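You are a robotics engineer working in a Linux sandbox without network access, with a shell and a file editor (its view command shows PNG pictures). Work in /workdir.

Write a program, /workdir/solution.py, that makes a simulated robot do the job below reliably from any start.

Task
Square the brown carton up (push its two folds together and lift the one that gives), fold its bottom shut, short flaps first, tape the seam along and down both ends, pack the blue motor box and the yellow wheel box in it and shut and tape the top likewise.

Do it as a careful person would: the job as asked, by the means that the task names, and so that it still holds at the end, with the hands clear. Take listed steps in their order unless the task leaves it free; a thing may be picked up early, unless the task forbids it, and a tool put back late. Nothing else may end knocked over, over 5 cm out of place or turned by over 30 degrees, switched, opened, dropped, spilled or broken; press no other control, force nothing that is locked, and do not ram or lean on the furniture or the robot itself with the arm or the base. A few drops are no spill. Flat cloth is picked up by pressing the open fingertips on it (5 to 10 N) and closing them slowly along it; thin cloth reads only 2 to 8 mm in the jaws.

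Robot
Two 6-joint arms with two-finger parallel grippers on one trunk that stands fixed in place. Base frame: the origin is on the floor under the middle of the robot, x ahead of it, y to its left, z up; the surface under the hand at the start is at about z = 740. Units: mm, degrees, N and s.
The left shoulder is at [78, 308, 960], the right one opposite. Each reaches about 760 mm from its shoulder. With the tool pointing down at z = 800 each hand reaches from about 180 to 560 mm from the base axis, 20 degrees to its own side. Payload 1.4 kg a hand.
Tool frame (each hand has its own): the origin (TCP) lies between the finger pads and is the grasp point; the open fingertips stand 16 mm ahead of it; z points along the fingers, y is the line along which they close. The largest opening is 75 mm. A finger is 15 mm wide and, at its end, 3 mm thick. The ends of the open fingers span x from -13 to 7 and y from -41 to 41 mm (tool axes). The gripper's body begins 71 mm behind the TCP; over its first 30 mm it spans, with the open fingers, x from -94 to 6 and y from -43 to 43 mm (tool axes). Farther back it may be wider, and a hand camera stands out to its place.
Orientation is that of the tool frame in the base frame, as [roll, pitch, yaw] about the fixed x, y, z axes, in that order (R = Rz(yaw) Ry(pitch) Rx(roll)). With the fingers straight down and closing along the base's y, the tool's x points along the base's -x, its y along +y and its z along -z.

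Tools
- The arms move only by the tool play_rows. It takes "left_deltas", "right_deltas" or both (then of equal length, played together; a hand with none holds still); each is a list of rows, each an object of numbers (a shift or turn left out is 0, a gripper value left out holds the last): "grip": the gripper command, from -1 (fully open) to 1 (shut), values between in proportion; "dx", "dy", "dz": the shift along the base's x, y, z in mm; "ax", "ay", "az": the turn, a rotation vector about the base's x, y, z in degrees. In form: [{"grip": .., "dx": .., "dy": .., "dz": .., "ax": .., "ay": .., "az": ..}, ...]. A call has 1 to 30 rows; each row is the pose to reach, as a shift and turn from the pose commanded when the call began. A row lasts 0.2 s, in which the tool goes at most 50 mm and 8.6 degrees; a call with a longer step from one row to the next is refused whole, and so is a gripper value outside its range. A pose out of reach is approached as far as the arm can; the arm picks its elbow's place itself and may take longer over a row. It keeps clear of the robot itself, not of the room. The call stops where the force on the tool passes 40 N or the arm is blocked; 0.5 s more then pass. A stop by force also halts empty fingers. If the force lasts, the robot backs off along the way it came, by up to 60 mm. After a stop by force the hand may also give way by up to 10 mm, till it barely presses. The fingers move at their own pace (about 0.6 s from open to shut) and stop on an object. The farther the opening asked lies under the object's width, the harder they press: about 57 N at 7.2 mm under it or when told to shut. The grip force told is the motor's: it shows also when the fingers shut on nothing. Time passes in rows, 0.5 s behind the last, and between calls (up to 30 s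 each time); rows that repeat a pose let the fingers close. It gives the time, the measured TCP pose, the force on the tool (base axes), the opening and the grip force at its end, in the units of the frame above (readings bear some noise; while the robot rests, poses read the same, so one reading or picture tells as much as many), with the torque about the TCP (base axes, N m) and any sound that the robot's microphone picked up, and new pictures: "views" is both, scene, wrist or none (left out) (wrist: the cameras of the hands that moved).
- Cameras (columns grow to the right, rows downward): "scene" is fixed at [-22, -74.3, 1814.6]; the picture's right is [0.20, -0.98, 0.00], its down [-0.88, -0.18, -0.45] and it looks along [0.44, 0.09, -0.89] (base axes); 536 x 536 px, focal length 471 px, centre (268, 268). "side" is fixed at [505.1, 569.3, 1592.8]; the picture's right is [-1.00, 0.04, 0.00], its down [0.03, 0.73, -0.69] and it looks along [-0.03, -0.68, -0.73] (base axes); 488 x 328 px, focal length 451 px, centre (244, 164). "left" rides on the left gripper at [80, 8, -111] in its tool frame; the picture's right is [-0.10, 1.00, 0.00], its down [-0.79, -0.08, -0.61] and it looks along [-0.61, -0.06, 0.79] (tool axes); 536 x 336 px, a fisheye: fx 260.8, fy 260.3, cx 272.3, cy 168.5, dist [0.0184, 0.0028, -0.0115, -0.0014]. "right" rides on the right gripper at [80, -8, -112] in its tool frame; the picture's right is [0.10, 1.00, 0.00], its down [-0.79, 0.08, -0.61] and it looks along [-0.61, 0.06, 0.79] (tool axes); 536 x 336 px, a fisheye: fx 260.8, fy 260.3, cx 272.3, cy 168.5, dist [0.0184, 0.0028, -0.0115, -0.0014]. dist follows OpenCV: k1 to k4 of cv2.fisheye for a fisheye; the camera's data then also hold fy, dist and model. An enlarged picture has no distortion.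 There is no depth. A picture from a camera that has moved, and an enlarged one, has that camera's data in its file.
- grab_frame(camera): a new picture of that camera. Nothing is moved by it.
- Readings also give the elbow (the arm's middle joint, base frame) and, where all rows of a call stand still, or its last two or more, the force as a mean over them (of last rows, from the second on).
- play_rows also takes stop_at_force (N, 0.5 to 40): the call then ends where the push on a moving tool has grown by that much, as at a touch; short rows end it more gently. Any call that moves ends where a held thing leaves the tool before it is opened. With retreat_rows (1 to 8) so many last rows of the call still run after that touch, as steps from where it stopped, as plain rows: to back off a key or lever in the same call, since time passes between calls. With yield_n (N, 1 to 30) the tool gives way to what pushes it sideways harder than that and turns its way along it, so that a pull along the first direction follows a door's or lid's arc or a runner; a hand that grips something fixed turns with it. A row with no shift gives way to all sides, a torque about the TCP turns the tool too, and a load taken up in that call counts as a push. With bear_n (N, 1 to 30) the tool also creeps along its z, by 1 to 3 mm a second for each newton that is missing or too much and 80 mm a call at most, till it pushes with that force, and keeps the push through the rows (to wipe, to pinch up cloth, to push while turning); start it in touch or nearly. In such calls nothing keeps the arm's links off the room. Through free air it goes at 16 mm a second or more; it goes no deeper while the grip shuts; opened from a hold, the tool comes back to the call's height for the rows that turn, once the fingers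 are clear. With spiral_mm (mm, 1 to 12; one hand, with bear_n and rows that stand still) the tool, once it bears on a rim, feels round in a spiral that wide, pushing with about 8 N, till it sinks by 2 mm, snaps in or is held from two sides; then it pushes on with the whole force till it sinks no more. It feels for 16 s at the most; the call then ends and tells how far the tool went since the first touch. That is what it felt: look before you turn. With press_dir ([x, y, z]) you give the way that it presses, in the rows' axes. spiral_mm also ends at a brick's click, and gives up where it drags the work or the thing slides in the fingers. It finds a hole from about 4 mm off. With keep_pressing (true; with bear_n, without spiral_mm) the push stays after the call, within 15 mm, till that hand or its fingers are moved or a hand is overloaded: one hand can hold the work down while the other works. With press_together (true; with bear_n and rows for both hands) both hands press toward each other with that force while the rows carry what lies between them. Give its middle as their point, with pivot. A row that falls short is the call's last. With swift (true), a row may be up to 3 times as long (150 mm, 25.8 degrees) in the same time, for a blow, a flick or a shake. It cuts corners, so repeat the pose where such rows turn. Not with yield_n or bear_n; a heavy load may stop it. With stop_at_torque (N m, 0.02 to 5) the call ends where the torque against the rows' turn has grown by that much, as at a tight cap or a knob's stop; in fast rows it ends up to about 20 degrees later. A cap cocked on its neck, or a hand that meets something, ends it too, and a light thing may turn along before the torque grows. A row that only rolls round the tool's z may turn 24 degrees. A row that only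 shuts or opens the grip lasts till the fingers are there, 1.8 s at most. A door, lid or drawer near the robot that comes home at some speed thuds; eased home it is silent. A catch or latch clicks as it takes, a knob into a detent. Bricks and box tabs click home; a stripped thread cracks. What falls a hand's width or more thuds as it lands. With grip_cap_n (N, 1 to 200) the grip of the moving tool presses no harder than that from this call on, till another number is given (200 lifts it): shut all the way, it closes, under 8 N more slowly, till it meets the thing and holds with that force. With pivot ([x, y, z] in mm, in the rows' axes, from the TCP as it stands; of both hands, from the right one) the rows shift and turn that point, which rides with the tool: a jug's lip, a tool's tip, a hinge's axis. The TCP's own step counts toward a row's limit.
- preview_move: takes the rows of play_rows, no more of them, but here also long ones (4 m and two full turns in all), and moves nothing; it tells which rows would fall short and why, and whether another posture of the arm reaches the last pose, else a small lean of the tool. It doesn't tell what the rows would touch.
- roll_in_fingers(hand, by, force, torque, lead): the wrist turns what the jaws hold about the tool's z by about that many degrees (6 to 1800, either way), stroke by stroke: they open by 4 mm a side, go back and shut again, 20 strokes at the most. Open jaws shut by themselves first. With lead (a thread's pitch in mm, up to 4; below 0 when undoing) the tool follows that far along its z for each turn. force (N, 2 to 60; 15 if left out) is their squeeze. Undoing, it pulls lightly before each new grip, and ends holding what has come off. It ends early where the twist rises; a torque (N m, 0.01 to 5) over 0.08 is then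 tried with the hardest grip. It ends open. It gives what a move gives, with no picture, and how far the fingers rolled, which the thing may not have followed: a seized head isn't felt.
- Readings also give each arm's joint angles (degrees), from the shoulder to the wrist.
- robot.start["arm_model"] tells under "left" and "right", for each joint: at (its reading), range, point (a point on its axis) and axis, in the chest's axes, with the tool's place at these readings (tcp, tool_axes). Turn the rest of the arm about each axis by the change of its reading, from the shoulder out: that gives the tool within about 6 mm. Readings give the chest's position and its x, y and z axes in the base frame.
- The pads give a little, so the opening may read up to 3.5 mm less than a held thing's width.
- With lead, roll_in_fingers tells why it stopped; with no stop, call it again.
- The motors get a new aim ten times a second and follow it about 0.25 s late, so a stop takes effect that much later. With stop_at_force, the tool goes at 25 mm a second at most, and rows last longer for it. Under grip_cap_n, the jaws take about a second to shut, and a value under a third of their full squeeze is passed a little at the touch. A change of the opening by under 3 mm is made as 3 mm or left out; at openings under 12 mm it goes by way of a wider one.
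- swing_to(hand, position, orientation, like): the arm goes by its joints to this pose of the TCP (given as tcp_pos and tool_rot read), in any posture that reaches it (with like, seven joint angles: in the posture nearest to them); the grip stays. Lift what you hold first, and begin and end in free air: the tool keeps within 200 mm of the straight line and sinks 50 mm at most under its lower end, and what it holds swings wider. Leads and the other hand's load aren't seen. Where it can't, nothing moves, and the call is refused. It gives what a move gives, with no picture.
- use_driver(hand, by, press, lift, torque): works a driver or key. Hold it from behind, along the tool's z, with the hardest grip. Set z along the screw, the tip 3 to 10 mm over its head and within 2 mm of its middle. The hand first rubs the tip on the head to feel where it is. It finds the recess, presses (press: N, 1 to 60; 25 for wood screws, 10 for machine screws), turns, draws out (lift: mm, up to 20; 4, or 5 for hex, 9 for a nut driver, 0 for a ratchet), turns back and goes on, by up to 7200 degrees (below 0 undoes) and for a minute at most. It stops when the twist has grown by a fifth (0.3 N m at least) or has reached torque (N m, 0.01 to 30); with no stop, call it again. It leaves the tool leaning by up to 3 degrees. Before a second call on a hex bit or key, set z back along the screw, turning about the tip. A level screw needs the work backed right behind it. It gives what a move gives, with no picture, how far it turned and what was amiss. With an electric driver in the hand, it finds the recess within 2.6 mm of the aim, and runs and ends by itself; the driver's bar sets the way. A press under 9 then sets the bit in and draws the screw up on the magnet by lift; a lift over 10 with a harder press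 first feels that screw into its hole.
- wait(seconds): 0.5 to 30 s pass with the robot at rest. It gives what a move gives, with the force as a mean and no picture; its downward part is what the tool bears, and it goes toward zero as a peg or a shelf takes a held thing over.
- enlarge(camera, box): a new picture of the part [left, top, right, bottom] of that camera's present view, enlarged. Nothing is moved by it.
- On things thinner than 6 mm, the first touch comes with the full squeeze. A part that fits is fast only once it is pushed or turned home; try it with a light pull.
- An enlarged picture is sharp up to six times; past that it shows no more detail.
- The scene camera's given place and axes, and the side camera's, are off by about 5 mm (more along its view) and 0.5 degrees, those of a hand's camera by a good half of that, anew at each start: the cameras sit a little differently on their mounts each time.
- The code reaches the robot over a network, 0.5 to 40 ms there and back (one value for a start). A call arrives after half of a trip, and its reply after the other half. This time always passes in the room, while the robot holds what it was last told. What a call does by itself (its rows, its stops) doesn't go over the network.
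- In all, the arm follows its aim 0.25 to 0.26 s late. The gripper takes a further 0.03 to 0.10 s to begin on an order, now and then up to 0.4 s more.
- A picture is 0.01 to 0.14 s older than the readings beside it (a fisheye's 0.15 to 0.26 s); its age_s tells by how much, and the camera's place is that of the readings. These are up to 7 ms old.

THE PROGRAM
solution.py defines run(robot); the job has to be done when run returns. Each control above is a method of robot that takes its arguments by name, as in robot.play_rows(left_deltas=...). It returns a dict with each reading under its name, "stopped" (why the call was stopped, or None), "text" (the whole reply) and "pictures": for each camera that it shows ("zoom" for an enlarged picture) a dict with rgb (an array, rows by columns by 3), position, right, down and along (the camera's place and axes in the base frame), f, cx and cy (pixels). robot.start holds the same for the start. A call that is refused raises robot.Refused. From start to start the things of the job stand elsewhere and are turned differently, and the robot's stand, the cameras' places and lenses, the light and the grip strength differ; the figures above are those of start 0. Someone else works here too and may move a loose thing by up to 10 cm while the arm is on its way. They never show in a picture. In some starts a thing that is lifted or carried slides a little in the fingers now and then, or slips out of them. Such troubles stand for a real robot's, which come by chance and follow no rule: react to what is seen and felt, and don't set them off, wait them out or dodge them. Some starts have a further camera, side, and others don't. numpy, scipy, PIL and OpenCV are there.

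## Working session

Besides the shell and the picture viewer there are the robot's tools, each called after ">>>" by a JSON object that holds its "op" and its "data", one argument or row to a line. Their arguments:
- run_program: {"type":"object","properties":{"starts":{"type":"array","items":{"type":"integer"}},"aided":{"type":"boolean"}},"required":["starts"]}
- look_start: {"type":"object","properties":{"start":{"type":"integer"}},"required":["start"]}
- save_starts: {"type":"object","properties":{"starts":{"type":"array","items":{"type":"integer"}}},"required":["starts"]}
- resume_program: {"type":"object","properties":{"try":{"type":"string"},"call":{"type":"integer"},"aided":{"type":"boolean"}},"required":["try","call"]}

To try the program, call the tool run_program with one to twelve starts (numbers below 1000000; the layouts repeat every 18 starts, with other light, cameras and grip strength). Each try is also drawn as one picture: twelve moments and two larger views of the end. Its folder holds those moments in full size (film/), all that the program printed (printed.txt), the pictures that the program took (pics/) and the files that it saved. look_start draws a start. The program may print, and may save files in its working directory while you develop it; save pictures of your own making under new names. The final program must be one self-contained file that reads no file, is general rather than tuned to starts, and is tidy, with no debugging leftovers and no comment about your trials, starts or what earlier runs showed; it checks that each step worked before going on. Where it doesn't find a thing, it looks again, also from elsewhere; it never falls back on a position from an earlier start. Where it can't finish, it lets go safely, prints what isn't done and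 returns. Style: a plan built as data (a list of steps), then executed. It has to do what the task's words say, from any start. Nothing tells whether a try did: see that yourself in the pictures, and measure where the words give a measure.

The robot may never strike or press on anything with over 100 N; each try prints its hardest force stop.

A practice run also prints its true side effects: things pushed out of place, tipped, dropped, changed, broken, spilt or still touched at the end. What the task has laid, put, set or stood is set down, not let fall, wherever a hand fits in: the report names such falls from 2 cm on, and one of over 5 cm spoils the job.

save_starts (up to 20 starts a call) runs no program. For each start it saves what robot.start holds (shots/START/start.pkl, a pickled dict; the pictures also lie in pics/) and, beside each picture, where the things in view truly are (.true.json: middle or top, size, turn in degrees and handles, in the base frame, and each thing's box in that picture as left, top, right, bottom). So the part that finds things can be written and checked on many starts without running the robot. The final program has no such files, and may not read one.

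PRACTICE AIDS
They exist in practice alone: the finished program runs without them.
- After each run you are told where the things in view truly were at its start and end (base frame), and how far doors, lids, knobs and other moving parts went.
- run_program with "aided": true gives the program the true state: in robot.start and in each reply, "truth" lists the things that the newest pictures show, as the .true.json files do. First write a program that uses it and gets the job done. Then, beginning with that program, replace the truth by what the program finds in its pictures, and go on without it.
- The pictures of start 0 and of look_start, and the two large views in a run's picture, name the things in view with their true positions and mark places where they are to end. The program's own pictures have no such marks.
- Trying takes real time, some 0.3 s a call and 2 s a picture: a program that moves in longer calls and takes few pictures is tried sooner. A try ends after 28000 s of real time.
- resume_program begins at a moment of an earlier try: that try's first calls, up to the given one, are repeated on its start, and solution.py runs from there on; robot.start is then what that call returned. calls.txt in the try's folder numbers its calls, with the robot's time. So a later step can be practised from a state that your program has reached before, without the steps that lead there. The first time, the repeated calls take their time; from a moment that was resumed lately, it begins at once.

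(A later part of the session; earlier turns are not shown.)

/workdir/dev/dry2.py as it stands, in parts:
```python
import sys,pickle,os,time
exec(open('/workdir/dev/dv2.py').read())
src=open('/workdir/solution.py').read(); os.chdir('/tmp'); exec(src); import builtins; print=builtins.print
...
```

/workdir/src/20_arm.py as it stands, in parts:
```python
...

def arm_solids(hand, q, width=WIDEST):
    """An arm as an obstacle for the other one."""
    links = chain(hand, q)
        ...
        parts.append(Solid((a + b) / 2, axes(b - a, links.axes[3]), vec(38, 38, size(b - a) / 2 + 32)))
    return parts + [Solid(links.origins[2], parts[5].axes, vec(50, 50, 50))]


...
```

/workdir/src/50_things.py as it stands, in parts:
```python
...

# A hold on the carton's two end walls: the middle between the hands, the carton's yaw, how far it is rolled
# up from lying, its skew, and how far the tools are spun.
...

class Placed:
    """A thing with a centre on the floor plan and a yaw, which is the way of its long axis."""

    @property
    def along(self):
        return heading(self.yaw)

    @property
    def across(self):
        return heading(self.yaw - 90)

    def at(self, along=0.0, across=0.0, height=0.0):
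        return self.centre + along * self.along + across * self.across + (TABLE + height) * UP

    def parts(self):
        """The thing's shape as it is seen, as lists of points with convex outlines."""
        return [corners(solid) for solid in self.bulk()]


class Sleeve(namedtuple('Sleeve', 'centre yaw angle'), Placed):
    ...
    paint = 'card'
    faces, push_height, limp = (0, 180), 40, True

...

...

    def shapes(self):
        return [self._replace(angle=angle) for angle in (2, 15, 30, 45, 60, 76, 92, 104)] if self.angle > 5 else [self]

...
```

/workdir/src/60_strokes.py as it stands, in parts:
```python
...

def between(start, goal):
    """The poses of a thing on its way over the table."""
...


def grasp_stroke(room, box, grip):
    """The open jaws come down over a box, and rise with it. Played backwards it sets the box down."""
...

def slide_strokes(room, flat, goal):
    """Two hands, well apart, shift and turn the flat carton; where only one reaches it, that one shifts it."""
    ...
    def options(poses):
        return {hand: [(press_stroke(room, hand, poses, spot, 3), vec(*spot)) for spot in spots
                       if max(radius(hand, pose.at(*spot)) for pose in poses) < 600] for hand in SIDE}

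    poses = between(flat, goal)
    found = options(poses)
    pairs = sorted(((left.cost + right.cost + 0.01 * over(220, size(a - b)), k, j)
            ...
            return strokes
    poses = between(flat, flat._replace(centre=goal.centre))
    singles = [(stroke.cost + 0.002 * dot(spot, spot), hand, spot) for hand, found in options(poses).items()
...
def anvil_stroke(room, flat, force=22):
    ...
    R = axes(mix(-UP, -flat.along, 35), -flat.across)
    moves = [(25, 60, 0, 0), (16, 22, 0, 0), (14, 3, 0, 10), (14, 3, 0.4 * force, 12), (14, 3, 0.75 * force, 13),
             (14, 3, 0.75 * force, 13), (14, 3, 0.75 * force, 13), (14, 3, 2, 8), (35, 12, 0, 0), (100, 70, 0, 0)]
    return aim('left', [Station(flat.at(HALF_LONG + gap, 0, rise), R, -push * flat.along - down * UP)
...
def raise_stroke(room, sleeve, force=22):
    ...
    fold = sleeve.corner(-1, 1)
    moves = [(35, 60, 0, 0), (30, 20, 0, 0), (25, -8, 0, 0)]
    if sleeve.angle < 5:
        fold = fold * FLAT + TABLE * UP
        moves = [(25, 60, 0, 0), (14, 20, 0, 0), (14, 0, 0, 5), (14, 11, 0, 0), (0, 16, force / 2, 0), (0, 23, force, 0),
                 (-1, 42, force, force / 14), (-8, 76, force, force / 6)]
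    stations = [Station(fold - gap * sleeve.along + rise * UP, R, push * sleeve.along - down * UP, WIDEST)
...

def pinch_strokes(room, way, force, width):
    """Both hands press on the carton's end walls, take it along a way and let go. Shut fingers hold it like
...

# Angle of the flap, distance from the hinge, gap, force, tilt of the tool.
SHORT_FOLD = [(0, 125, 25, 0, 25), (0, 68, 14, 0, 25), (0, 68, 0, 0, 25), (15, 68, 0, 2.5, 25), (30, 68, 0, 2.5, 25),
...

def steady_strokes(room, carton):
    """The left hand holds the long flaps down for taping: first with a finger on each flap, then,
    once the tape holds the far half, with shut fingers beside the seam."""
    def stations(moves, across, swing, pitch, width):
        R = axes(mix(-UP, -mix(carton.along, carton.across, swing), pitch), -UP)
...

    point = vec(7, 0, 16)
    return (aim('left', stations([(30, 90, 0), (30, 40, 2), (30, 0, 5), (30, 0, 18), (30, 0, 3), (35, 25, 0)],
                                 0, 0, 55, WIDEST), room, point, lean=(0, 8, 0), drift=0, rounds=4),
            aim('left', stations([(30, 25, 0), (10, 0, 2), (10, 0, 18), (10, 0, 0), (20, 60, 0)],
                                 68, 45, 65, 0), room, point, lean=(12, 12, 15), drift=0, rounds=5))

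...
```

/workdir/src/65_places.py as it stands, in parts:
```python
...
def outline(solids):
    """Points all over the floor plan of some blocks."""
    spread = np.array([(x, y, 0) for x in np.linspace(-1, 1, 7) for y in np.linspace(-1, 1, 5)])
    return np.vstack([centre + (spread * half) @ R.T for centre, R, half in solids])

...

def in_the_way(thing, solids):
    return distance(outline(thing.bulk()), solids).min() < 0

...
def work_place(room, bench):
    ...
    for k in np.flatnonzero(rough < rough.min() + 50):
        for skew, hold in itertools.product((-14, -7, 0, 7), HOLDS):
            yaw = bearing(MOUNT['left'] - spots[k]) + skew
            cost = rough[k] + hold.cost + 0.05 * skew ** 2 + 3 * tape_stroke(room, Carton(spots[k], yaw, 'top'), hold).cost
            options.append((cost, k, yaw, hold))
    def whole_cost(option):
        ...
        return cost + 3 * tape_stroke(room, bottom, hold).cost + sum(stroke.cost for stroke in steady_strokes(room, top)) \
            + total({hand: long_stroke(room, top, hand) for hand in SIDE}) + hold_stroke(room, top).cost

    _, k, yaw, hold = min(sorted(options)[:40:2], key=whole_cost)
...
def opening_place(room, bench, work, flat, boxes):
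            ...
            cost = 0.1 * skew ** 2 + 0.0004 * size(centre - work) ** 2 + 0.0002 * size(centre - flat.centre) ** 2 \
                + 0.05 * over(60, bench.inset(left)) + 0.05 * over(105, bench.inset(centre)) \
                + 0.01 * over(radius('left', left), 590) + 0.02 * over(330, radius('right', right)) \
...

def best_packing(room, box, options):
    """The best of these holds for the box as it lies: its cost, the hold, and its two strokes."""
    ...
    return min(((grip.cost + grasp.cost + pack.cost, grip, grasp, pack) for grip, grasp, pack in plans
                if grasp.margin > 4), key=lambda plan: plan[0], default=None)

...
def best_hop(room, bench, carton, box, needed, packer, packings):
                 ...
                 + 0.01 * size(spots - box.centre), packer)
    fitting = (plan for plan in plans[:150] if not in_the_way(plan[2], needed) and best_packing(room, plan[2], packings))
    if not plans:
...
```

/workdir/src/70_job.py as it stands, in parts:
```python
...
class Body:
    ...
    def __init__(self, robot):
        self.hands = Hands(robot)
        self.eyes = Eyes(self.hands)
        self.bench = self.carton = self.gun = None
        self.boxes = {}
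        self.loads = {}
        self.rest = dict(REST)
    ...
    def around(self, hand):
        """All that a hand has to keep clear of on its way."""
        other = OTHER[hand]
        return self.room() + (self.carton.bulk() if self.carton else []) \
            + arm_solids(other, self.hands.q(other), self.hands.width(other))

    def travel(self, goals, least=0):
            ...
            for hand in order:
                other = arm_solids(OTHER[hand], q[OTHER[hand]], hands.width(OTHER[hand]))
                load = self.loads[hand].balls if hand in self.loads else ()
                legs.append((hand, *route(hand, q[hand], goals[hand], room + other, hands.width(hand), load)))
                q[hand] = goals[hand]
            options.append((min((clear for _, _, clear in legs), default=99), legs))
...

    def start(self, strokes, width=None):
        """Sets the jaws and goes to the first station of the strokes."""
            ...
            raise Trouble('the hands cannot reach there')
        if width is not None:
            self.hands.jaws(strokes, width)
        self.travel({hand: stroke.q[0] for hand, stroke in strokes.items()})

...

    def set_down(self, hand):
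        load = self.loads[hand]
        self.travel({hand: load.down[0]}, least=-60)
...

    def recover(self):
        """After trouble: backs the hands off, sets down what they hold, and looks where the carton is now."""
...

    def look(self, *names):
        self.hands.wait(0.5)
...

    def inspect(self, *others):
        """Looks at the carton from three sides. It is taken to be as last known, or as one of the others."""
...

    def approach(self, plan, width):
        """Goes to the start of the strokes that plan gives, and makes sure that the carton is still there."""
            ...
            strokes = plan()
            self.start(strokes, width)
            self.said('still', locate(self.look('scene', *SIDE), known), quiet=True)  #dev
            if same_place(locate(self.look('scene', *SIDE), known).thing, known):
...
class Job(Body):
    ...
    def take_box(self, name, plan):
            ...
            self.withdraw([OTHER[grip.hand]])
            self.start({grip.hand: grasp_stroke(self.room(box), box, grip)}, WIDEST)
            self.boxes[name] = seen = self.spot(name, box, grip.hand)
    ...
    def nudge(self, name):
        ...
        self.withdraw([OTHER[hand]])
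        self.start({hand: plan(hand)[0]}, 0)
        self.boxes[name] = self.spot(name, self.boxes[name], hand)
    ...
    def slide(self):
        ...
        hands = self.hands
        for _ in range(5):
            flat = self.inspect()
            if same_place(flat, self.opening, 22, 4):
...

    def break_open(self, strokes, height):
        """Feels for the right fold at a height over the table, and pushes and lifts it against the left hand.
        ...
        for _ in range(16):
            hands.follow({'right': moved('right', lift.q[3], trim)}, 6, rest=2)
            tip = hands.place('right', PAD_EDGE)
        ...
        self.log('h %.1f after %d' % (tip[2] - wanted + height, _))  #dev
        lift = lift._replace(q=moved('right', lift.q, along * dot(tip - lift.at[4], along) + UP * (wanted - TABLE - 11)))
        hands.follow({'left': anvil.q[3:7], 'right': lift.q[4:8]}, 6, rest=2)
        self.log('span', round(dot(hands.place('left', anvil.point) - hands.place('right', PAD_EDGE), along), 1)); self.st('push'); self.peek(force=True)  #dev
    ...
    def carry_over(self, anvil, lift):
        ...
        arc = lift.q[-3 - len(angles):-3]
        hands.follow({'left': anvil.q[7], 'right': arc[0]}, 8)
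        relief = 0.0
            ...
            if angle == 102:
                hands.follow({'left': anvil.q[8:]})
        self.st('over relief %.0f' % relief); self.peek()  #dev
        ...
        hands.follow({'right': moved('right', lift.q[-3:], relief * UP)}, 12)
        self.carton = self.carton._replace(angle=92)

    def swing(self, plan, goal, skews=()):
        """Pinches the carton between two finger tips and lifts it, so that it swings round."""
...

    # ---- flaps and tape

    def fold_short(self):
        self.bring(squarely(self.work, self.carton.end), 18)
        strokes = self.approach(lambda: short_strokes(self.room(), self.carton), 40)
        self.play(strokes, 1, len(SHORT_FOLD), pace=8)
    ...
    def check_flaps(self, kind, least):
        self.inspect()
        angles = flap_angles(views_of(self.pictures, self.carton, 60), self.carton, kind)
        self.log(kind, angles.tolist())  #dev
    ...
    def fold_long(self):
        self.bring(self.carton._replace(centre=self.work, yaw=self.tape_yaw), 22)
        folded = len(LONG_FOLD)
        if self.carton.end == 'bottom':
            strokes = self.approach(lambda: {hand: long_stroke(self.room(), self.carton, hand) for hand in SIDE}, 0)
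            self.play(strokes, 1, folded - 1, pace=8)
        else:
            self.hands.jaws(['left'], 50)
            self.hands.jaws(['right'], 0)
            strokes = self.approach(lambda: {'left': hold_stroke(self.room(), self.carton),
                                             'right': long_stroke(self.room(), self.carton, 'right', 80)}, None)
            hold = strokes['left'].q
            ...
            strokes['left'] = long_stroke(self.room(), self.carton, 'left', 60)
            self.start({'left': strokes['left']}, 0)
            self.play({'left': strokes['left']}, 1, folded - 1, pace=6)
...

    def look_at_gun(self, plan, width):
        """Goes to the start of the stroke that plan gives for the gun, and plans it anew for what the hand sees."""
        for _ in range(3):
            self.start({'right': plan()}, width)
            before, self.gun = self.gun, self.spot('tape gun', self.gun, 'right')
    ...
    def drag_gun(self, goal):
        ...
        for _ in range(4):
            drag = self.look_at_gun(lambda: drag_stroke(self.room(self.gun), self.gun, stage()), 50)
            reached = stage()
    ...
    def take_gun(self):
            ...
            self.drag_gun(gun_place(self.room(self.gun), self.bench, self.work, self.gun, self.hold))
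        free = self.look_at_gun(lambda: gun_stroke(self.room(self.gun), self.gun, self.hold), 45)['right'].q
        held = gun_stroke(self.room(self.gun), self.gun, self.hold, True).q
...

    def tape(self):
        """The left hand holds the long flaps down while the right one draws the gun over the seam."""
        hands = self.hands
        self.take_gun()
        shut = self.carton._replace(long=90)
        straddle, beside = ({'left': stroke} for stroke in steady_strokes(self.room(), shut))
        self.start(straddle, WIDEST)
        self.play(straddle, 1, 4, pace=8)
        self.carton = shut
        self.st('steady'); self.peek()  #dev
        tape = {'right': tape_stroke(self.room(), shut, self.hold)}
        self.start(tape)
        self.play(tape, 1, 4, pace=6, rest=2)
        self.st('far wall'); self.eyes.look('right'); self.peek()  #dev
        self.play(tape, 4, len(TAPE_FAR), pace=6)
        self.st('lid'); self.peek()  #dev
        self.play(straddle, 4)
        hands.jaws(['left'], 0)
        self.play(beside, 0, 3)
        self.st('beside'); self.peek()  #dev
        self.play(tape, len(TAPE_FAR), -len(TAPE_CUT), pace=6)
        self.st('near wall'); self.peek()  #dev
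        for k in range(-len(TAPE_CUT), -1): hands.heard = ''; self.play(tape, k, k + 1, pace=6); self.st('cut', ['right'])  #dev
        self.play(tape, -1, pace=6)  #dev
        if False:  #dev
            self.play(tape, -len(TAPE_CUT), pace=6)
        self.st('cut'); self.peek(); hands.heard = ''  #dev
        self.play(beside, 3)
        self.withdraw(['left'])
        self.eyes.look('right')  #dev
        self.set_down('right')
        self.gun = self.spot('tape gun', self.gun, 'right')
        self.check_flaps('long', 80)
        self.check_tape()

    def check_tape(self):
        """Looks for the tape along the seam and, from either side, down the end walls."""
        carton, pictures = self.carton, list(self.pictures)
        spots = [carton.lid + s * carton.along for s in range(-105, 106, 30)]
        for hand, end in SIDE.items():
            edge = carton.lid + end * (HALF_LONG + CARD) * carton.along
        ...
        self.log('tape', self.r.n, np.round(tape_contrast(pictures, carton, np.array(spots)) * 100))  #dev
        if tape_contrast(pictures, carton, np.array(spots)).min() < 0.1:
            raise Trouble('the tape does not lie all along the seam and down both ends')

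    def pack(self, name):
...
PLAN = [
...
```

```bash
cd /workdir && cat > /tmp/e1.py <<'EOF'
import sys; sys.path.insert(0,'/workdir/dev')
from ed import *
T='src/50_things.py'
cut(T,"# A hold on the carton's two end walls","class Placed","""# A hold on the carton's two end walls: the middle between the hands, the carton's yaw, the tools' spin.
Pinch = namedtuple('Pinch', 'at yaw spin', defaults=(0,))


""")
cut(T,"    faces, push_height, limp = (0, 180), 40, True","    def shapes(self):\n        return [self._replace(angle","""    faces, push_height, skew, gaping = (0, 180), 40, 0, False

    @property
    def pinch(self):
        return Pinch((self.corner(1, 0) + self.corner(-1, 1)) / 2, self.yaw)

""")
cut(T,"    @property\n    def limp(self):","    @property\n    def sideways","""    @property
    def gaping(self):
        \"\"\"Whether the short flaps stand upright.\"\"\"
        return self.short < 20

    @property
    def pinch(self):
        return Pinch(self.centre + UP * (self.rim - (10 if self.end == 'top' else 35)), self.yaw)

    def shapes(self):
        \"\"\"The shapes that it may have by now: nothing keeps it square before its bottom is folded.\"\"\"
        limp = self.end == 'bottom' and self.short < 50
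        return [self._replace(skew=skew) for skew in range(-42, 19, 6)] if limp else [self]

""")
S='src/60_strokes.py'
cut(S,"def between(start, goal):","def grasp_stroke",'''def between(start, goal, least=2):
    """The poses of a thing on its way over the table."""
    count = max(least, 2 + int(max(abs(goal.yaw - start.yaw) / 15, size(goal.centre - start.centre) / 60)))
    return [start._replace(centre=start.centre * (1 - u) + goal.centre * u, yaw=start.yaw * (1 - u) + goal.yaw * u)
            for u in np.linspace(0, 1, count)]


def skirting(room, bench, flat, goal):
    """The poses of the flat carton on a way that bends round what stands on the table."""
    poses = between(flat, goal, 3 if same_place(flat, goal, 50, 12) else 5)

    def bent(shift):
        return [pose._replace(centre=pose.centre + shift * sin(phase))
                for pose, phase in zip(poses, np.linspace(0, 180, len(poses)))]

    def cost(shift):
        return 0.02 * dot(shift, shift) + sum(shortfall(distance(outline(pose.bulk()), room).min(), 28)
                                              + 0.3 * over(70, bench.margin(pose.at(-HALF_WIDE))) for pose in bent(shift))

    return bent(min(lattice(0 * UP, 90, 15), key=cost))


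''')
sub(S,"def slide_strokes(room, flat, goal):","def slide_strokes(room, bench, flat, goal):",
"""                       if max(radius(hand, pose.at(*spot)) for pose in poses) < 600] for hand in SIDE}

    poses = between(flat, goal)
""","""                       if all(radius(hand, pose.at(*spot)) < 600 and bench.margin(pose.at(*spot)) > 15 for pose in poses)]
                for hand in SIDE}

    poses = skirting(room, bench, flat, goal)
""",
"poses = between(flat, flat._replace(centre=goal.centre))","poses = skirting(room, bench, flat, flat._replace(centre=goal.centre))",
"""(16, 22, 0, 0), (14, 3, 0, 10), (14, 3, 0.4 * force, 12), (14, 3, 0.75 * force, 13),
             (14, 3, 0.75 * force, 13), (14, 3, 0.75 * force, 13), (14, 3, 2, 8), (35, 12, 0, 0), (100, 70, 0, 0)]""",
"""(16, 22, 0, 0), (14, 4, 0, 0), (14, 3, 0, 10), (14, 3, 0.4 * force, 12),
             *3 * [(14, 3, 0.75 * force, 13)], (14, 3, 2, 8), (35, 12, 0, 0), (100, 70, 0, 0)]""",
"moves = [(35, 60, 0, 0), (30, 20, 0, 0), (25, -8, 0, 0)]","moves = [(35, 60, 0, 0), (30, 20, 0, 0), (27, 5, 0, 0), (25, -8, 0, 0)]",
"""(14, 20, 0, 0), (14, 0, 0, 5), (14, 11, 0, 0), (0, 16, force / 2, 0), (0, 23, force, 0),
                 (-1, 42""","""(14, 20, 0, 0), (14, 3, 0, 0), (14, 0, 0, 5), (14, 11, 0, 0), (0, 16, force / 2, 0),
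                 (0, 23, force, 0), (-1, 42""")
cut(S,"def pinch_strokes(room, way, force, width):","# Angle of the flap, distance",'''def pinch_strokes(room, way, force, askew=0):
    """Shut finger tips press on the carton's end walls like an axle, take it along a way and let go.
    With the left one lower and the right one higher by askew, they also press a lying carton towards square."""
    first, last = way[0], way[-1]
    moves = [(first, 40, 45, 0), (first, 0, 18, 0), (first, 0, 0, 0), *((pinch, 0, 0, force) for pinch in way),
             (last, 0, 0, 0), (last, 0, 20, 0), (last, 30, 50, 0)]

    def station(side, pinch, rise, gap, push):
        out = side * heading(pinch.yaw)
        return Station(pinch.at + (rise - side * askew) * UP + (HALF_LONG + CARD + 2 + gap) * out,
                       axes(-out, heading(pinch.yaw + 90)), -push * out, spin=-side * pinch.spin)

    return {hand: aim(hand, [station(side, *move) for move in moves], room, lean=(16, 16, 120),
                      drift=vec(1, 1, not last.spin), rounds=14) for hand, side in SIDE.items()}


def carry_strokes(room, carton, goal):
    """Held between two finger tips, the carton slides to its goal."""
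    return pinch_strokes(room, [carton.pinch, goal.pinch], 5)


def swing_strokes(room, start, end, height, spin, force, askew=0):
    """Lifted off its middle, the carton swings round. The wrists spin along, since the friction of the
    finger tips would else brake it."""
    way = [pinch._replace(at=pinch.at + lift * (height - pinch.at[2]) * UP, spin=share * spin) for pinch, lift, share
           in ((start, 0, 0), (start, 1 / 3, 0.28), (start, 1, 0.85), (end, 1, 1), (end, 0, 1))]
    return pinch_strokes(room, way, force, askew)


def stand_strokes(room, sleeve, goal):
    """The lying carton swings round so that its bottom end is up."""
    start = sleeve.pinch._replace(at=sleeve.pinch.at - 39 * sleeve.across)
    return swing_strokes(room, start, Pinch(goal.at(0, -8, 175), goal.yaw), 962, 95, 4, 3)


def flip_strokes(room, carton, goal):
    """The standing carton swings right round, with as much spin as the wrists allow."""
    for spin in (175, 130, 80, 0):
        strokes = swing_strokes(room, Pinch(carton.at(0, -15, 96), carton.yaw), Pinch(goal.at(0, 10, 95), goal.yaw),
                                900, spin, 4.5)
        if tightest(strokes) > 4:
            break
    return strokes


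def flap_strokes(room, carton, goal):
    """Each hand grips an upright short flap. Together they square the carton and carry it to its goal."""
    way = [pose._replace(skew=-0.15 * carton.skew) for pose in between(carton, goal)]
    moves = [(carton, 85, 50), (carton, 30, 50), (carton, 0, 50), (carton, 5, 0), *((pose, 5, 0) for pose in way[1:]),
             (way[-1], 0, 0), (way[-1], 30, 50), (way[-1], 85, 50)]

    def station(side, pose, rise, width):
        hinge, inward = pose.hinge('short', side)
        return Station(hinge - CARD / 2 * inward + (FLAP - 12 + rise) * UP - 15 * pose.sideways,
                       axes(mix(-UP, pose.sideways, 35), -pose.sideways), width=width,
                       solids=[pose.flap('long', end, pose.long) for end in (1, -1)])

    return {hand: aim(hand, [station(side, *move) for move in moves], room, 0 * UP, lean=(0, 35, 0), drift=0, rounds=4)
            for hand, side in SIDE.items()}


''')
cut(S,"def steady_strokes(room, carton):","    def stations(moves, across",'''def steady_strokes(room, carton, hold, tape):
    """The left hand holds the long flaps down for taping: first with a finger on each flap, then,
    once the tape holds the far half, with shut fingers beside the seam and clear of the right arm's stroke."""
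''')
sub(S,"""    point = vec(7, 0, 16)
    return (aim""","""    point = vec(7, 0, 16)
    passing = [solid for q in tape.q[[-10, -7, -5, -2]] for solid in arm_solids('right', q, GUN_WIDTH, hold.load)]
    return (aim""",
"68, 45, 65, 0), room, point, lean=(12, 12, 15), drift=0, rounds=5))","68, 45, 65, 0), room + passing, point, lean=(22, 14, 25), drift=0, rounds=5))")
A='src/20_arm.py'
sub(A,'''def arm_solids(hand, q, width=WIDEST):
    """An arm as an obstacle for the other one."""''','''def arm_solids(hand, q, width=WIDEST, load=()):
    """An arm, with what it holds, as an obstacle for the other one."""''',
"    return parts + [Solid(links.origins[2], parts[5].axes, vec(50, 50, 50))]",
"""    return parts + [Solid(links.origins[2], parts[5].axes, vec(50, 50, 50))] \\
        + [Solid(links.tcp + links.R @ ball[:3], links.R, 0.8 * ball[[3, 3, 3]]) for ball in load]""")
P='src/65_places.py'
sub(P,"""    spread = np.array([(x, y, 0) for x in np.linspace(-1, 1, 7) for y in np.linspace(-1, 1, 5)])
""","""    spread = np.array([(x / 6, y / 4, 0) for x in range(-6, 7) for y in range(-4, 5)
                       if abs(x) == 6 or abs(y) == 4 or x % 3 == y % 2 == 0])
""",
"""def in_the_way(thing, solids):
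    return distance(outline(thing.bulk()), solids).min() < 0""","""def in_the_way(thing, solids, gap=0):
    return distance(outline(thing.bulk()), solids).min() < gap""",
"itertools.product((-14, -7, 0, 7), HOLDS)","itertools.product((-4, 0, 4, 8), HOLDS)",
"0.05 * skew ** 2 + 3 * tape_stroke","0.3 * (skew - 4) ** 2 + 3 * tape_stroke",
"""        return cost + 3 * tape_stroke(room, bottom, hold).cost + sum(stroke.cost for stroke in steady_strokes(room, top)) \\
            + total({hand: long_stroke(room, top, hand) for hand in SIDE}) + hold_stroke(room, top).cost""",
"""        steady = [stroke for carton in (bottom, top)
                  for stroke in steady_strokes(room, carton, hold, tape_stroke(room, carton, hold))]
        return cost + 3 * tape_stroke(room, bottom, hold).cost + sum(stroke.cost for stroke in steady) \\
            + total({hand: long_stroke(room, top, hand) for hand in SIDE}) + hold_stroke(room, top).cost""",
"0.05 * over(60, bench.inset(left))","0.05 * over(60, bench.margin(left))",
"def best_packing(room, box, options):","def best_packing(room, box, options, least=4):",
"                if grasp.margin > 4), key=lambda plan: plan[0], default=None)","                if grasp.margin > least), key=lambda plan: plan[0], default=None)",
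"""    fitting = (plan for plan in plans[:150] if not in_the_way(plan[2], needed) and best_packing(room, plan[2], packings))""",
"""    fitting = (plan for gap in (12, 4) for plan in plans[:150]
               if not in_the_way(plan[2], needed, gap) and best_packing(room, plan[2], packings, gap))""")
J='src/70_job.py'
sub(J,"""        self.boxes = {}
""","""        self.maybe = []                                    # what the carton may have become since it was last seen
        self.boxes = {}
""",
"""        other = OTHER[hand]
        return self.room() + (self.carton.bulk() if self.carton else []) \\
            + arm_solids(other, self.hands.q(other), self.hands.width(other))
""","""        return self.room() + (self.carton.bulk() if self.carton else []) + self.arm(OTHER[hand], self.hands.q(OTHER[hand]))

    def held(self, hand):
        return self.loads[hand].balls if hand in self.loads else ()

    def arm(self, hand, q):
        return arm_solids(hand, q, self.hands.width(hand), self.held(hand))
""",
"""                other = arm_solids(OTHER[hand], q[OTHER[hand]], hands.width(OTHER[hand]))
                load = self.loads[hand].balls if hand in self.loads else ()
                legs.append((hand, *route(hand, q[hand], goals[hand], room + other, hands.width(hand), load)))
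""","""                other = self.arm(OTHER[hand], q[OTHER[hand]])
                legs.append((hand, *route(hand, q[hand], goals[hand], room + other, hands.width(hand), self.held(hand))))
""")
cut(J,"    def recover(self):","    def look(self",'''    def back_off(self, hand):
        hands = self.hands
        if hand not in self.loads:
            hands.jaws([hand], min(hands.width(hand) + 14, WIDEST))
        links = chain(hand, hands.q(hand))
        if links.tcp[2] < 1010:
            back = moved(hand, hands.q(hand), -25 * links.R[:, 2])
            hands.follow({hand: [back, moved(hand, back, 50 * UP)]})

    def recover(self):
        """After trouble: backs the hands off, sets down what they hold, and looks where the carton is now."""
        if self.bench is None:
            return
        self.loads = {hand: load for hand, load in self.loads.items() if self.hands.width(hand) > 8}
        order = sorted(SIDE, key=lambda hand: hand in self.loads)
        moves = [(self.hands.relax, SIDE), *((self.back_off, hand) for hand in order), (self.withdraw, order[:1])]
        for move, detail in moves:
            with contextlib.suppress(*self.troubles):
                move(detail)
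        for hand in list(self.loads):
            self.set_down(hand)
        self.withdraw()
        if self.gun:
            self.inspect()

''')
sub(J,"        self.eyes = Eyes(self.hands)\n","        self.eyes = Eyes(self.hands)\n        self.troubles = Trouble, robot.Refused\n")
cut(J,"    def inspect(self, *others):","    def approach(",'''    def inspect(self):
        """Looks at the carton from three sides, and all over the table if it is not near its last place."""
        self.withdraw()
        self.pictures = self.look('scene', *SIDE)
        guesses = [self.carton, *self.maybe]
        match = choose(self.pictures, guesses)
        if not match.good:
            match = choose(self.pictures, [seek(self.pictures, self.bench, guess, range(-75, 76, 15)).thing for guess in guesses])
        self.said('carton', match)  #dev
        if not match.good:
            raise Trouble('the carton does not look as it should')
        self.carton, self.maybe = match.thing, []
        return self.carton

''')
sub(J,"""    def set_down(self, hand):
""","""    def act(self, strokes, pace):
        \"\"\"Plays strokes on from their first station, and sets the jaws as the stations ask.\"\"\"
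        widths = next(iter(strokes.values())).widths
        for width, stations in itertools.groupby(range(1, len(widths)), widths.__getitem__):
            stations = list(stations)
            if width != widths[stations[0] - 1]:
                self.hands.jaws(strokes, width, grip_cap_n=25)
            self.play(strokes, stations[0], stations[-1] + 1, pace, rest=1)

    def set_down(self, hand):
""",
"""    def approach(self, plan, width):""","""    def approach(self, plan):""",
"""            self.start(strokes, width)
            self.said('still'""","""            self.start(strokes)
            self.said('still'""",
"""                self.start(strokes, width)
                return strokes""","""                self.start(strokes)
                return strokes""",
"""    def start(self, strokes, width=None):""","""    def start(self, strokes):""",
"""        if width is not None:
            self.hands.jaws(strokes, width)
""","""        for hand, stroke in strokes.items():
            if hand not in self.loads and abs(self.hands.width(hand) - stroke.widths[0]) > 2:
                self.hands.jaws([hand], stroke.widths[0])
""",
"grasp_stroke(self.room(box), box, grip)}, WIDEST)","grasp_stroke(self.room(box), box, grip)})",
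"self.start({hand: plan(hand)[0]}, 0)","self.start({hand: plan(hand)[0]})")
cut(J,"        for _ in range(5):\n            flat = self.inspect()","    def break_open",'''        for moves in range(6):
            if same_place(self.inspect(), self.opening, 22 + 4 * moves, 4 + moves):
                return
            strokes = self.approach(lambda: slide_strokes(self.room(), self.bench, self.carton, self.opening))
            self.maybe = [self.opening]
            self.play(strokes, 1, 2)
            last = len(next(iter(strokes.values())).q) - 2
            trims = {hand: 0 * UP for hand in strokes}
            for k in [2, *range(2, last + 1), last, last]:
                hands.follow({hand: moved(hand, s.q[k], trims[hand]) for hand, s in strokes.items()}, 8, rest=2)
                behind = {hand: (s.at[k] - hands.place(hand, s.point)) * FLAT for hand, s in strokes.items()}
                trims = {hand: trims[hand] + 0.7 * behind[hand] + 0.7 * (hands.lag(hand)[2] - 4.5) * UP for hand in strokes}
                self.st('slide %s' % [round(size(b)) for b in behind.values()], strokes)  #dev
                if max(map(size, behind.values())) > 25:
                    break
            hands.relax(strokes)
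            hands.follow({hand: moved(hand, hands.q(hand), 50 * UP) for hand in strokes})
        raise Trouble('the flat carton does not slide')

    def square_up(self):
        """Pushes the two folds together, lifts the right one and carries it over till the carton stays square."""
        for height, force in ((9.7, 22), (8.5, 23), (11, 23), (7.5, 24), (12.5, 24)):
            if abs(self.carton.angle - 90) < 15:
                return
            if self.carton.angle < 5:
                self.slide()
            strokes = self.approach(lambda: {'left': anvil_stroke(self.room(), self.carton, force),
                                             'right': raise_stroke(self.room(), self.carton, force)})
            self.maybe = [self.carton._replace(angle=90)]
            self.play(strokes, 1, 4, pace=6, rest=2)
            lift = strokes['right'] if self.carton.angle > 5 else self.break_open(strokes, height)
            if lift:
                self.carry_over(strokes['left'], lift)
            else:
                self.hands.relax(SIDE)
                self.play(strokes, 0, 1)
            self.inspect()
        if abs(self.carton.angle - 90) >= 15:
            raise Trouble('the carton does not stay square')

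''')
sub(J,"moved('right', lift.q[3], trim)","moved('right', lift.q[4], trim)",
"dot(tip - lift.at[4], along)","dot(tip - lift.at[5], along)",
"{'left': anvil.q[3:7], 'right': lift.q[4:8]}","{'left': anvil.q[4:8], 'right': lift.q[5:9]}",
"{'left': anvil.q[7], 'right': arc[0]}","{'left': anvil.q[8], 'right': arc[0]}",
"{'left': anvil.q[8:]}","{'left': anvil.q[9:]}",
"        self.carton = self.carton._replace(angle=92)\n","        self.carton, self.maybe = self.carton._replace(angle=92), []\n")
cut(J,"    def swing(self, plan, goal, skews=()):","    # ---- flaps and tape",'''    def swing(self, plan, goal):
        """Pinches the carton between two finger tips and lifts it, so that it swings round."""
        strokes = self.approach(lambda: plan(self.room(), self.carton, goal))
        self.carton, self.maybe = goal, [self.carton]
        self.play(strokes, 1, 4, pace=6, rest=2)
        self.st('pinched')  #dev
        self.play(strokes, 4, 7, pace=7, rest=4)
        self.st('hanging'); self.peek(force=True)  #dev
        self.play(strokes, 7, -2, pace=6, rest=2)
        self.play(strokes, -2)
        if self.inspect().end != goal.end:
            raise Trouble('the carton did not swing round')

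    def stand_up(self):
        if isinstance(self.carton, Sleeve):
            self.square_up()
            goal = squarely(self.work, 'bottom')
            if tightest(stand_strokes(self.room(), self.carton, goal)) < 1:
                self.bring(self.opening, 35, 3)
            self.swing(stand_strokes, goal)

    def turn_over(self):
        if self.carton.end == 'bottom':
            self.bring(squarely(self.work, 'bottom'), 30)
            self.swing(flip_strokes, self.upright)

    def bring(self, pose, within, degrees=5):
        """Shifts the opened carton to within some distance of a pose, turns it to that, and squares it."""
        for moves in range(8):
            here = self.carton
            goal = here._replace(centre=pose.centre, yaw=pose.yaw)
            if same_place(here, goal, within + 2 * moves, degrees + moves / 2) and abs(here.skew) < 7 + moves:
                return
            ways = [(couple_strokes, here._replace(yaw=goal.yaw)), (carry_strokes, goal)]
            if size(here.centre - goal.centre) >= within + 2 * moves:
                ways = [(carry_strokes, goal._replace(yaw=square_yaw(goal.centre))), (shove_strokes, shoved(here, goal)[1]),
                        (couple_strokes, here._replace(yaw=square_yaw(here.centre)))]
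            ways = [(flap_strokes, goal)] * here.gaping + [way for way in ways if not same_place(here, way[1])]
            plan, goal = next((way for way in ways if tightest(way[0](self.room(), here, way[1])) > 3 - self.leeway), ways[0])
            self.log(plan.__name__)  #dev
            strokes = self.approach(lambda: plan(self.room(), self.carton, goal))
            self.carton, self.maybe = goal, [self.carton]
            self.act(strokes, 7)
            self.inspect()
        raise Trouble('the carton does not come to its place')

''')
sub(T,"    faces, push_height, skew, gaping = (0, 180), 40, 0, False","    faces, push_height, end, skew, gaping = (0, 180), 40, None, 0, False")
sub(J,"short_strokes(self.room(), self.carton), 40)","short_strokes(self.room(), self.carton))",
"views_of(self.pictures, self.carton, 60)","views_of(self.pictures, self.carton, 60, self.bench)",
"for hand in SIDE}, 0)\n            self.play(strokes, 1, folded - 1","for hand in SIDE})\n            self.play(strokes, 1, folded - 1",
"""            self.hands.jaws(['left'], 50)
            self.hands.jaws(['right'], 0)
""","",
"'right', 80)}, None)","'right', 80)})",
"self.start({'left': strokes['left']}, 0)","self.start({'left': strokes['left']})",
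"def look_at_gun(self, plan, width):","def look_at_gun(self, plan):",
"self.start({'right': plan()}, width)","self.start({'right': plan()})",
"self.gun, stage()), 50)","self.gun, stage()))",
"self.gun, self.hold), 45)['right'].q","self.gun, self.hold))['right'].q",
"self.bring(self.carton._replace(centre=self.work, yaw=self.tape_yaw), 22)","self.bring(self.carton._replace(centre=self.work, yaw=self.tape_yaw), 18, 3.5)")
cut(J,"    def tape(self):","        spots = [carton.lid",'''    def tape(self):
        if not self.taped():
            self.draw_tape()
            if not self.taped():
                raise Trouble('the tape does not lie all along the seam and down both ends')

    def draw_tape(self):
        """The left hand holds the long flaps down while the right one draws the gun over the seam."""
        hands = self.hands
        self.take_gun()
        shut = self.carton._replace(long=90)
        tape = {'right': tape_stroke(self.room(), shut, self.hold)}
        straddle, beside = ({'left': stroke} for stroke in steady_strokes(self.room(), shut, self.hold, tape['right']))
        self.log('beside margin', round(beside['left'].margin))  #dev
        self.start(straddle)
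        self.play(straddle, 1, 4, pace=8)
        self.carton, self.maybe = shut, [shut._replace(long=53)]
        self.st('steady'); self.peek()  #dev
        self.start(tape)
        self.play(tape, 1, 4, pace=6, rest=2)
        self.st('far wall'); self.eyes.look('right'); self.peek()  #dev
        self.play(tape, 4, len(TAPE_FAR), pace=6)
        self.st('lid'); self.peek()  #dev
        self.play(straddle, 4)
        hands.jaws(['left'], 0)
        self.play(beside, 0, 3)
        self.st('beside'); self.peek()  #dev
        self.play(tape, len(TAPE_FAR), -len(TAPE_CUT), pace=6)
        self.st('near wall'); self.peek(); hands.heard = ''  #dev
        self.play(tape, -len(TAPE_CUT), -1, pace=6)
        self.st('cut'); self.peek(); hands.heard = ''  #dev
        self.play(beside, 3)
        self.withdraw(['left'])
        self.play(tape, -1)
        self.eyes.look('right')  #dev
        self.set_down('right')
        self.gun = self.spot('tape gun', self.gun, 'right')
        self.maybe = []
        self.check_flaps('long', 80)

    def taped(self):
        """Looks for the tape along the seam and, from either side, down the end walls."""
        carton, pictures = self.carton, list(self.pictures)
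        if carton.long < 80:
            return False
''')
sub(J,"""        if tape_contrast(pictures, carton, np.array(spots)).min() < 0.1:
            raise Trouble('the tape does not lie all along the seam and down both ends')
""","""        return tape_contrast(pictures, carton, np.array(spots)).min() > 0.1
""")
cut(J,"        troubles = (Trouble, self.hands.robot.Refused)","PLAN = [",'''        for attempt, self.leeway in enumerate(LEEWAYS):
            try:
                if attempt:
                    self.recover()
                step(self, *details)
                return True
            except self.troubles as trouble:
                print(f'Could not {title}: {trouble}.')
                self.troubled(trouble)  #dev
        with contextlib.suppress(*self.troubles):
            self.recover()
        return False


LEEWAYS = 3, 6, 9, 12, 14
''')
EOF
python3 /tmp/e1.py && cat dev/head.py dev/dry2.py dev/dryall.sh && grep -h "cut" runs/068_start21/log.txt runs/067_start35/log.txt | cut -c1-200
```

```text
# ===== dev =====
import json,traceback,time as _t,builtins
from PIL import Image
np.set_printoptions(precision=0,suppress=True,linewidth=170)
def print(*a,**k):
    with open('log.txt','a') as f: builtins.print(*a,**k,file=f)
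def shout(*a): print(*a); builtins.print(*a)
def enc(x):
    if isinstance(x,tuple) and hasattr(x,'_fields'): return {'NT':type(x).__name__,'v':[enc(v) for v in x]}
    if isinstance(x,np.ndarray): return {'A':x.tolist()}
    if isinstance(x,dict): return {'D':[[k,enc(v)] for k,v in x.items()]}
    if isinstance(x,tuple): return {'T':[enc(v) for v in x]}
    if isinstance(x,list): return [enc(v) for v in x]
    if isinstance(x,np.generic): return x.item()
    if x is None or isinstance(x,(int,float,str,bool)): return x
    return None
def dec(x):
    if isinstance(x,list): return [dec(v) for v in x]
    if not isinstance(x,dict): return x
    if 'NT' in x: return globals()[x['NT']](*dec(x['v']))
    if 'A' in x: return np.array(x['A'])
    if 'D' in x: return {k:dec(v) for k,v in x['D']}
    return tuple(dec(x['T']))
def jl(name,x):
    with open(name,'a') as f: f.write(json.dumps(x)+'\n')
class Count:
    def __init__(s,r): s.r=r; s.n=BASE; s.start=r.start; s.Refused=getattr(r,'Refused',Exception); s.T={}; s.all={}; s.tr(r.start)
    def tr(s,r):
        if r.get('pictures') and r.get('truth') is not None:
            T={t['name']:t for t in r['truth']}; s.T.update(T); s.all.update(T); jl('truth.jsonl',[s.n,list(r['pictures']),r['truth']])
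    def __getattr__(s,k):
        f=getattr(s.r,k)
        def g(**kw):
            if k=='play_rows': s.T={}
            s.n+=1; r=f(**kw); s.tr(r); return r
        return g
def true_carton(T,prior):
    P=lambda n:vec(*T['brown carton'+n]['centre'])
    ang=[T[k]['now'] for k in('brown carton left wall','brown carton right wall') if k in T] or [180-T[k]['now'] for k in ('brown carton back wall',) if k in T]
    if not ang: return None
    ang=ang[0]; ins=T.get('brown carton inside')
    y=(T.get('brown carton') or ins or {'yaw':prior.yaw})['yaw']; yaw=prior.yaw+wrap(y-prior.yaw,180); a=heading(yaw)
    if isinstance(prior,Sleeve):
        for n,off in (('',0),(' left wall',-120+85*cos(ang)),(' back wall',170*cos(ang)),(' right wall',120+85*cos(ang))):
            if 'brown carton'+n in T: return Sleeve(P(n)*FLAT+a*off,yaw,ang)
    pairs=[(P(u)+P(v))/2 for u,v in(('',' back wall'),(' left wall',' right wall')) if 'brown carton'+u in T and 'brown carton'+v in T]
    if not pairs and not ins: return None
    c=pairs[0]*FLAT if pairs else vec(*ins['top'][:2],0)
    f=lambda ns:np.mean([T[k]['now'] for k in (f'brown carton {n} {prior.end} flap' for n in ns) if k in T] or [-1])
    return Carton(c,yaw,prior.end,f(('left','right')),f(('front','back')))
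def true_thing(T,th):
    if isinstance(th,(Sleeve,Carton)): return true_carton(T,th)
    t=T.get({'red':'red tape gun','blue':'blue motor box','yellow':'yellow wheel box'}[th.paint])
    return t and th._replace(centre=vec(*t['centre'][:2],0),yaw=th.yaw+wrap(t['yaw']-th.yaw,360 if th.paint=='red' else 180))
def angles(T):
    g=lambda *ns:'/'.join('%d'%T[k]['now'] if k in T else '-' for k in('brown carton '+n for n in ns))
    return f"w {g('left wall','right wall')} B {g('left bottom flap','right bottom flap','front bottom flap','back bottom flap')} T {g('left top flap','right top flap','front top flap','back top flap')} t{T.get('brown carton',{}).get('tilt','')}"
HELP=True
class Eyes(Eyes):
    def shoot(s,name):
        r=super().shoot(name); jl('shots.jsonl',[s.hands.robot.n,name,enc(r[2])]); return r
class Dev(Job):
    def __init__(s,robot):
        s.r=Count(robot); super().__init__(s.r); s.k=0; s.S=[]; s.loud=True; s.pairs=[]; s.gauge=(0.,0*UP)
        if STATE:
            d=dec(STATE); s.hands.told=d.pop('told'); OFFSETS.update(d.pop('OFFSETS')); s.eyes.__dict__.update(d.pop('eyes_')); s.__dict__.update(d)
    def keep(s,step):
        d={k:v for k,v in s.__dict__.items() if k not in('r','hands','eyes','k','S','loud','pictures')}; d['told']=s.hands.told; d['step']=step
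        d['eyes_']=dict(askew=s.eyes.askew,seats=s.eyes.seats); d['OFFSETS']=OFFSETS
        s.S.append((s.r.n,enc(d))); json.dump(s.S,open('state.json','w'))
    def log(s,*a):
        if a[0]!='margins' or s.loud or min(m for m,c in a[1].values())<3: print('  ',*a)
    def said(s,tag,m,quiet=False):
        th=m.thing; tr=true_thing(s.r.all if tag.startswith('seek') else s.r.T,th)
        o=f'  [{s.r.n}] {tag} {th.centre[:2]} {th.yaw:.0f} {[v if isinstance(v,str) else round(v) for v in th[2:]] if th.paint=="card" else ""} seen {m.seen:.2f} share {m.share:.2f}'
        if tr:
            if tag.startswith('seek') and m.good and len(s.pairs)<4:
                s.pairs.append((tr.centre,th.centre))
                if len(s.pairs)==4:
                    A,B=np.array(s.pairs).transpose(1,0,2); a,b=A-A.mean(0),B-B.mean(0); w=float(atan2(np.cross(a,b)[:,2].sum(),(a*b).sum()))
                    s.gauge=(w,B.mean(0)-turn(UP*w)@A.mean(0)); print('   gauge %.1f'%w,(B-A).mean(0),'res',(B-A@turn(-UP*w)-s.gauge[1])[:,:2].tolist().__repr__()[:0],np.round(B-A@turn(-UP*w)-s.gauge[1])[:,:2].ravel())
            tr=tr._replace(centre=turn(UP*s.gauge[0])@tr.centre+s.gauge[1],yaw=tr.yaw+s.gauge[0])
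            e=th.centre-tr.centre; o+=f' ERR {e[:2]} {th.yaw-tr.yaw:.1f}'+(' '+angles(s.r.T) if th.paint=='card' and not quiet else '')
            if size(e)>8 or abs(th.yaw-tr.yaw)>4: o+=' <<<'
        jl('said.jsonl',[s.r.n,tag,enc(m),enc(tr)])
        if not quiet or '<<<' in o or not m.good: print(o)
    def helped(s,what,call,prior,tol=15):
        got=call(); tr=true_thing(s.r.T,got)
        if tr is not None:
            tr=tr._replace(centre=turn(UP*s.gauge[0])@tr.centre+s.gauge[1],yaw=tr.yaw+s.gauge[0])
            if size(got.centre-tr.centre)>tol or abs(got.yaw-tr.yaw)>(7 if got.paint=='card' else 16): print('VISIONFAIL',s.r.n,what)
        return got
    def inspect(s,*o):
        s.carton=s.helped('inspect',lambda:Job.inspect(s,*o),s.carton); return s.carton
    def spot(s,name,thing,hand): return s.helped('spot '+name,lambda:Job.spot(s,name,thing,hand),thing)
    def st(s,tag,hs=SIDE):
        o=f'  [{s.r.n}] {tag}'
        for h in hs:
            o+=f" |{h[0]} p{s.hands.place(h,0*UP)} e{s.hands.lag(h)} F{np.array(s.hands.read[h+'_contact_force'])} w{s.hands.width(h):.0f}"
        print(o,s.hands.heard)
    def peek(s,sz=500,force=False):
        if not (s.loud or force) or s.carton is None: return
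        at=s.carton.centre+UP*840; c=CAMS.get('scene') or s.r.start['pictures'].get('scene')
        d=at-c['position']; z=d@c['along']; px=np.array([c['cx']+c['f']*(d@c['right'])/z,c['cy']+c['f']*(d@c['down'])/z])
        H,W=c.get('hw') or c['rgb'].shape[:2]; hs=min(sz/2*c['f']/z,H/2-1); px=np.clip(px,[hs,hs],[W-hs,H-hs])
        p=s.r.enlarge(camera='scene',box=[int(px[0]-hs),int(px[1]-hs),int(px[0]+hs),int(px[1]+hs)])['pictures']['zoom']
        s.k+=1; Image.fromarray(p['rgb']).save(f'x{s.k:02d}.png')
        c=true_carton(s.r.T,s.carton)
        print(f'     x{s.k}',*(() if c is None else (c.centre[:2],round(c.yaw),angles(s.r.T))))
    def troubled(s,e):
        print(''.join(traceback.format_tb(e.__traceback__)[-4:]).replace('File "solution.py", ','').replace('~','').replace('^','')[-600:]); print('TROUBLE in',s.now,':',str(e)[:150]); s.st('now'); s.peek(force=True)
    def steps(s,last,loud=()):
        for k in range(getattr(s,'step',0),last):
            title,f,*a=PLAN[k]; s.keep(k); s.now=k; s.loud=k in loud; print(f'[{s.r.n}] {k} {title} t={s.hands.read.get("t",0):.0f}')
            try:
                if not s.perform(title,lambda s,*a:getattr(s,f.__name__)(*a),*a): shout('GAVE UP in',k); return
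            except Exception as e:
                print(traceback.format_exc()[-900:]); shout('CRASH in',k,title,':',repr(e)); s.st('now'); s.peek(force=True); return
        s.keep(last); shout(f'[{s.r.n}] end t={s.hands.read.get("t",0):.0f}')
import sys,pickle,os,time
exec(open('/workdir/dev/dv2.py').read())
src=open('/workdir/solution.py').read(); os.chdir('/tmp'); exec(src); import builtins; print=builtins.print
class Mock:
    def __init__(s,i):
        s.start=pickle.load(open(f'/workdir/shots/{i}/start.pkl','rb')); s.st={k:v for k,v in s.start.items() if k!='pictures'}
    def play_rows(s,**kw):
        n=0
        for h in SIDE:
            if h+'_deltas' in kw:
                r=kw[h+'_deltas'][-1]; n=len(kw[h+'_deltas'])
                s.st[h+'_tcp_pos']=np.array(s.st[h+'_tcp_pos'])+[r[k] for k in('dx','dy','dz')]
                s.st[h+'_tool_rot']=Rotation.from_matrix(turn([r[k] for k in('ax','ay','az')])@Rotation.from_euler('xyz',s.st[h+'_tool_rot'],degrees=True).as_matrix()).as_euler('xyz',degrees=True)
                if 'grip' in r: s.st[h+'_width']={25:50,200:23}.get(kw.get('grip_cap_n'),37.5*(1-r['grip']))
        s.st['t']+=0.2*n+0.5
        return {**s.st,'stopped':None,'text':''}
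    def wait(s,seconds): s.st['t']+=seconds; return {**s.st,'stopped':None,'text':''}
class Dry(Dev):
    def find_table(s):
        s.L=layout(I); s.bench=s.L[0]; s.hands.follow({h:REST[h] for h in SIDE},35)
    def calibrate(s): s.pictures=[None]
    def look(s,*n): return [None]*len(n)
    def find(s,name,th,p): return {'carton':s.L[1],'tape gun':s.L[2],**s.L[3]}[name]
    def spot(s,name,th,h): return th
    def inspect(s,*o): s.withdraw(); return s.carton
    def peek(s,*a,**k): pass
    def st(s,*a,**k): pass
    def said(s,*a,**k): pass
    def log(s,*a):
        if VERB or a[0] in('route','W','hop','pack','nudge','shove_strokes','carry_strokes','packer') or a[0]=='margins' and min(m for m,c in a[1].values())<3: print('   ',k,*a)
Eyes.look=lambda s,*n:[None]*len(n)
find_board=lambda p:(layout(I)[0].board,1); find_bench=lambda p,b:layout(I)[0]
locate=lambda p,th,**k:Match(th,1,1,1); views_of=lambda *a,**k:[]; flap_angles=lambda *a:np.zeros((2,2))+90; tape_contrast=lambda *a:np.ones(2)
print0=print
_lag=Hands.lag; Hands.lag=lambda s,h:vec(-11*cos(DRY.carton.yaw),-11*sin(DRY.carton.yaw),4.5) if sys._getframe(1).f_code.co_name=='break_open' else vec(0,0,4.5)
VERB=len(sys.argv)>2
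for I in eval(sys.argv[1] if len(sys.argv)>1 else '[9]'):
    print('=== start',I); t=time.time(); DRY=Dry(Mock(I))
    for k,(title,f,*a) in enumerate(PLAN):
        if VERB: print(k,title,round(DRY.hands.read['t']))
        try: getattr(DRY,f.__name__)(*a)
        except Trouble as e: print('  TROUBLE',k,title,e,traceback.format_exc().split('\n')[-8:-2:2] if VERB else ''); break
    print('dry %.0f s, robot %.0f s'%(time.time()-t,DRY.hands.read['t']))
#!/bin/bash
cd /workdir; bash dev/mk2.sh 17
python3 dev/dry2.py "${1:-[0,1,2,3,4,5,6,7,8]}" > /tmp/d1.txt 2>&1 &
python3 dev/dry2.py "${2:-[9,10,11,12,13,14,15,16,17]}" > /tmp/d2.txt 2>&1; wait
cat /tmp/d1.txt /tmp/d2.txt | sed 's/ motor box//; s/ wheel box//; s/  */ /g' | tr '\n' ';' | sed 's/=== /\n/g' | cut -c1-900
  [513] cut |r p[ 235.   96. 1064.] e[-12.  25. -12.] F[-3.  5. -5.] w22 heard: snap
  [514] cut |r p[ 270.   65. 1094.] e[-13.  30.   0.] F[-6. 10.  3.] w22 
  [515] cut |r p[ 252.   78. 1082.] e[-5.  3. -6.] F[-0. -2. -5.] w22 
  [516] cut |r p[ 220.  111. 1062.] e[-6.  4. -8.] F[ 1. -4. -6.] w22 
  [517] cut |r p[ 211.  124. 1072.] e[-5.  5. -9.] F[ 1. -6. -6.] w22 
  [518] cut |l p[437. -25. 934.] e[ 14. -24.  41.] F[-1. -1. 18.] w0 |r p[ 207.  117. 1140.] e[ -8.  -1. -20.] F[ -1.  -9. -14.] w22 
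  [326] cut |l p[478.   6. 931.] e[ 10. -22.  39.] F[-3.  0. 18.] w0 |r p[ 283.   88. 1100.] e[ -2. -20. -38.] F[  2. -10. -14.] w22 heard: rip, rip, ripheard: ripheard: rip, rip, rip, rip, ripheard: 
  [586] cut |l p[486.  25. 848.] e[  7. -25.  34.] F[-1.  0. 17.] w0 |r p[ 294.  126. 1032.] e[ -4.  -7. -22.] F[ 0. -8. -9.] w22 heard: ripheard: rip, rip, ripheard: ripheard: rip, rip, rip, rip, rip
```

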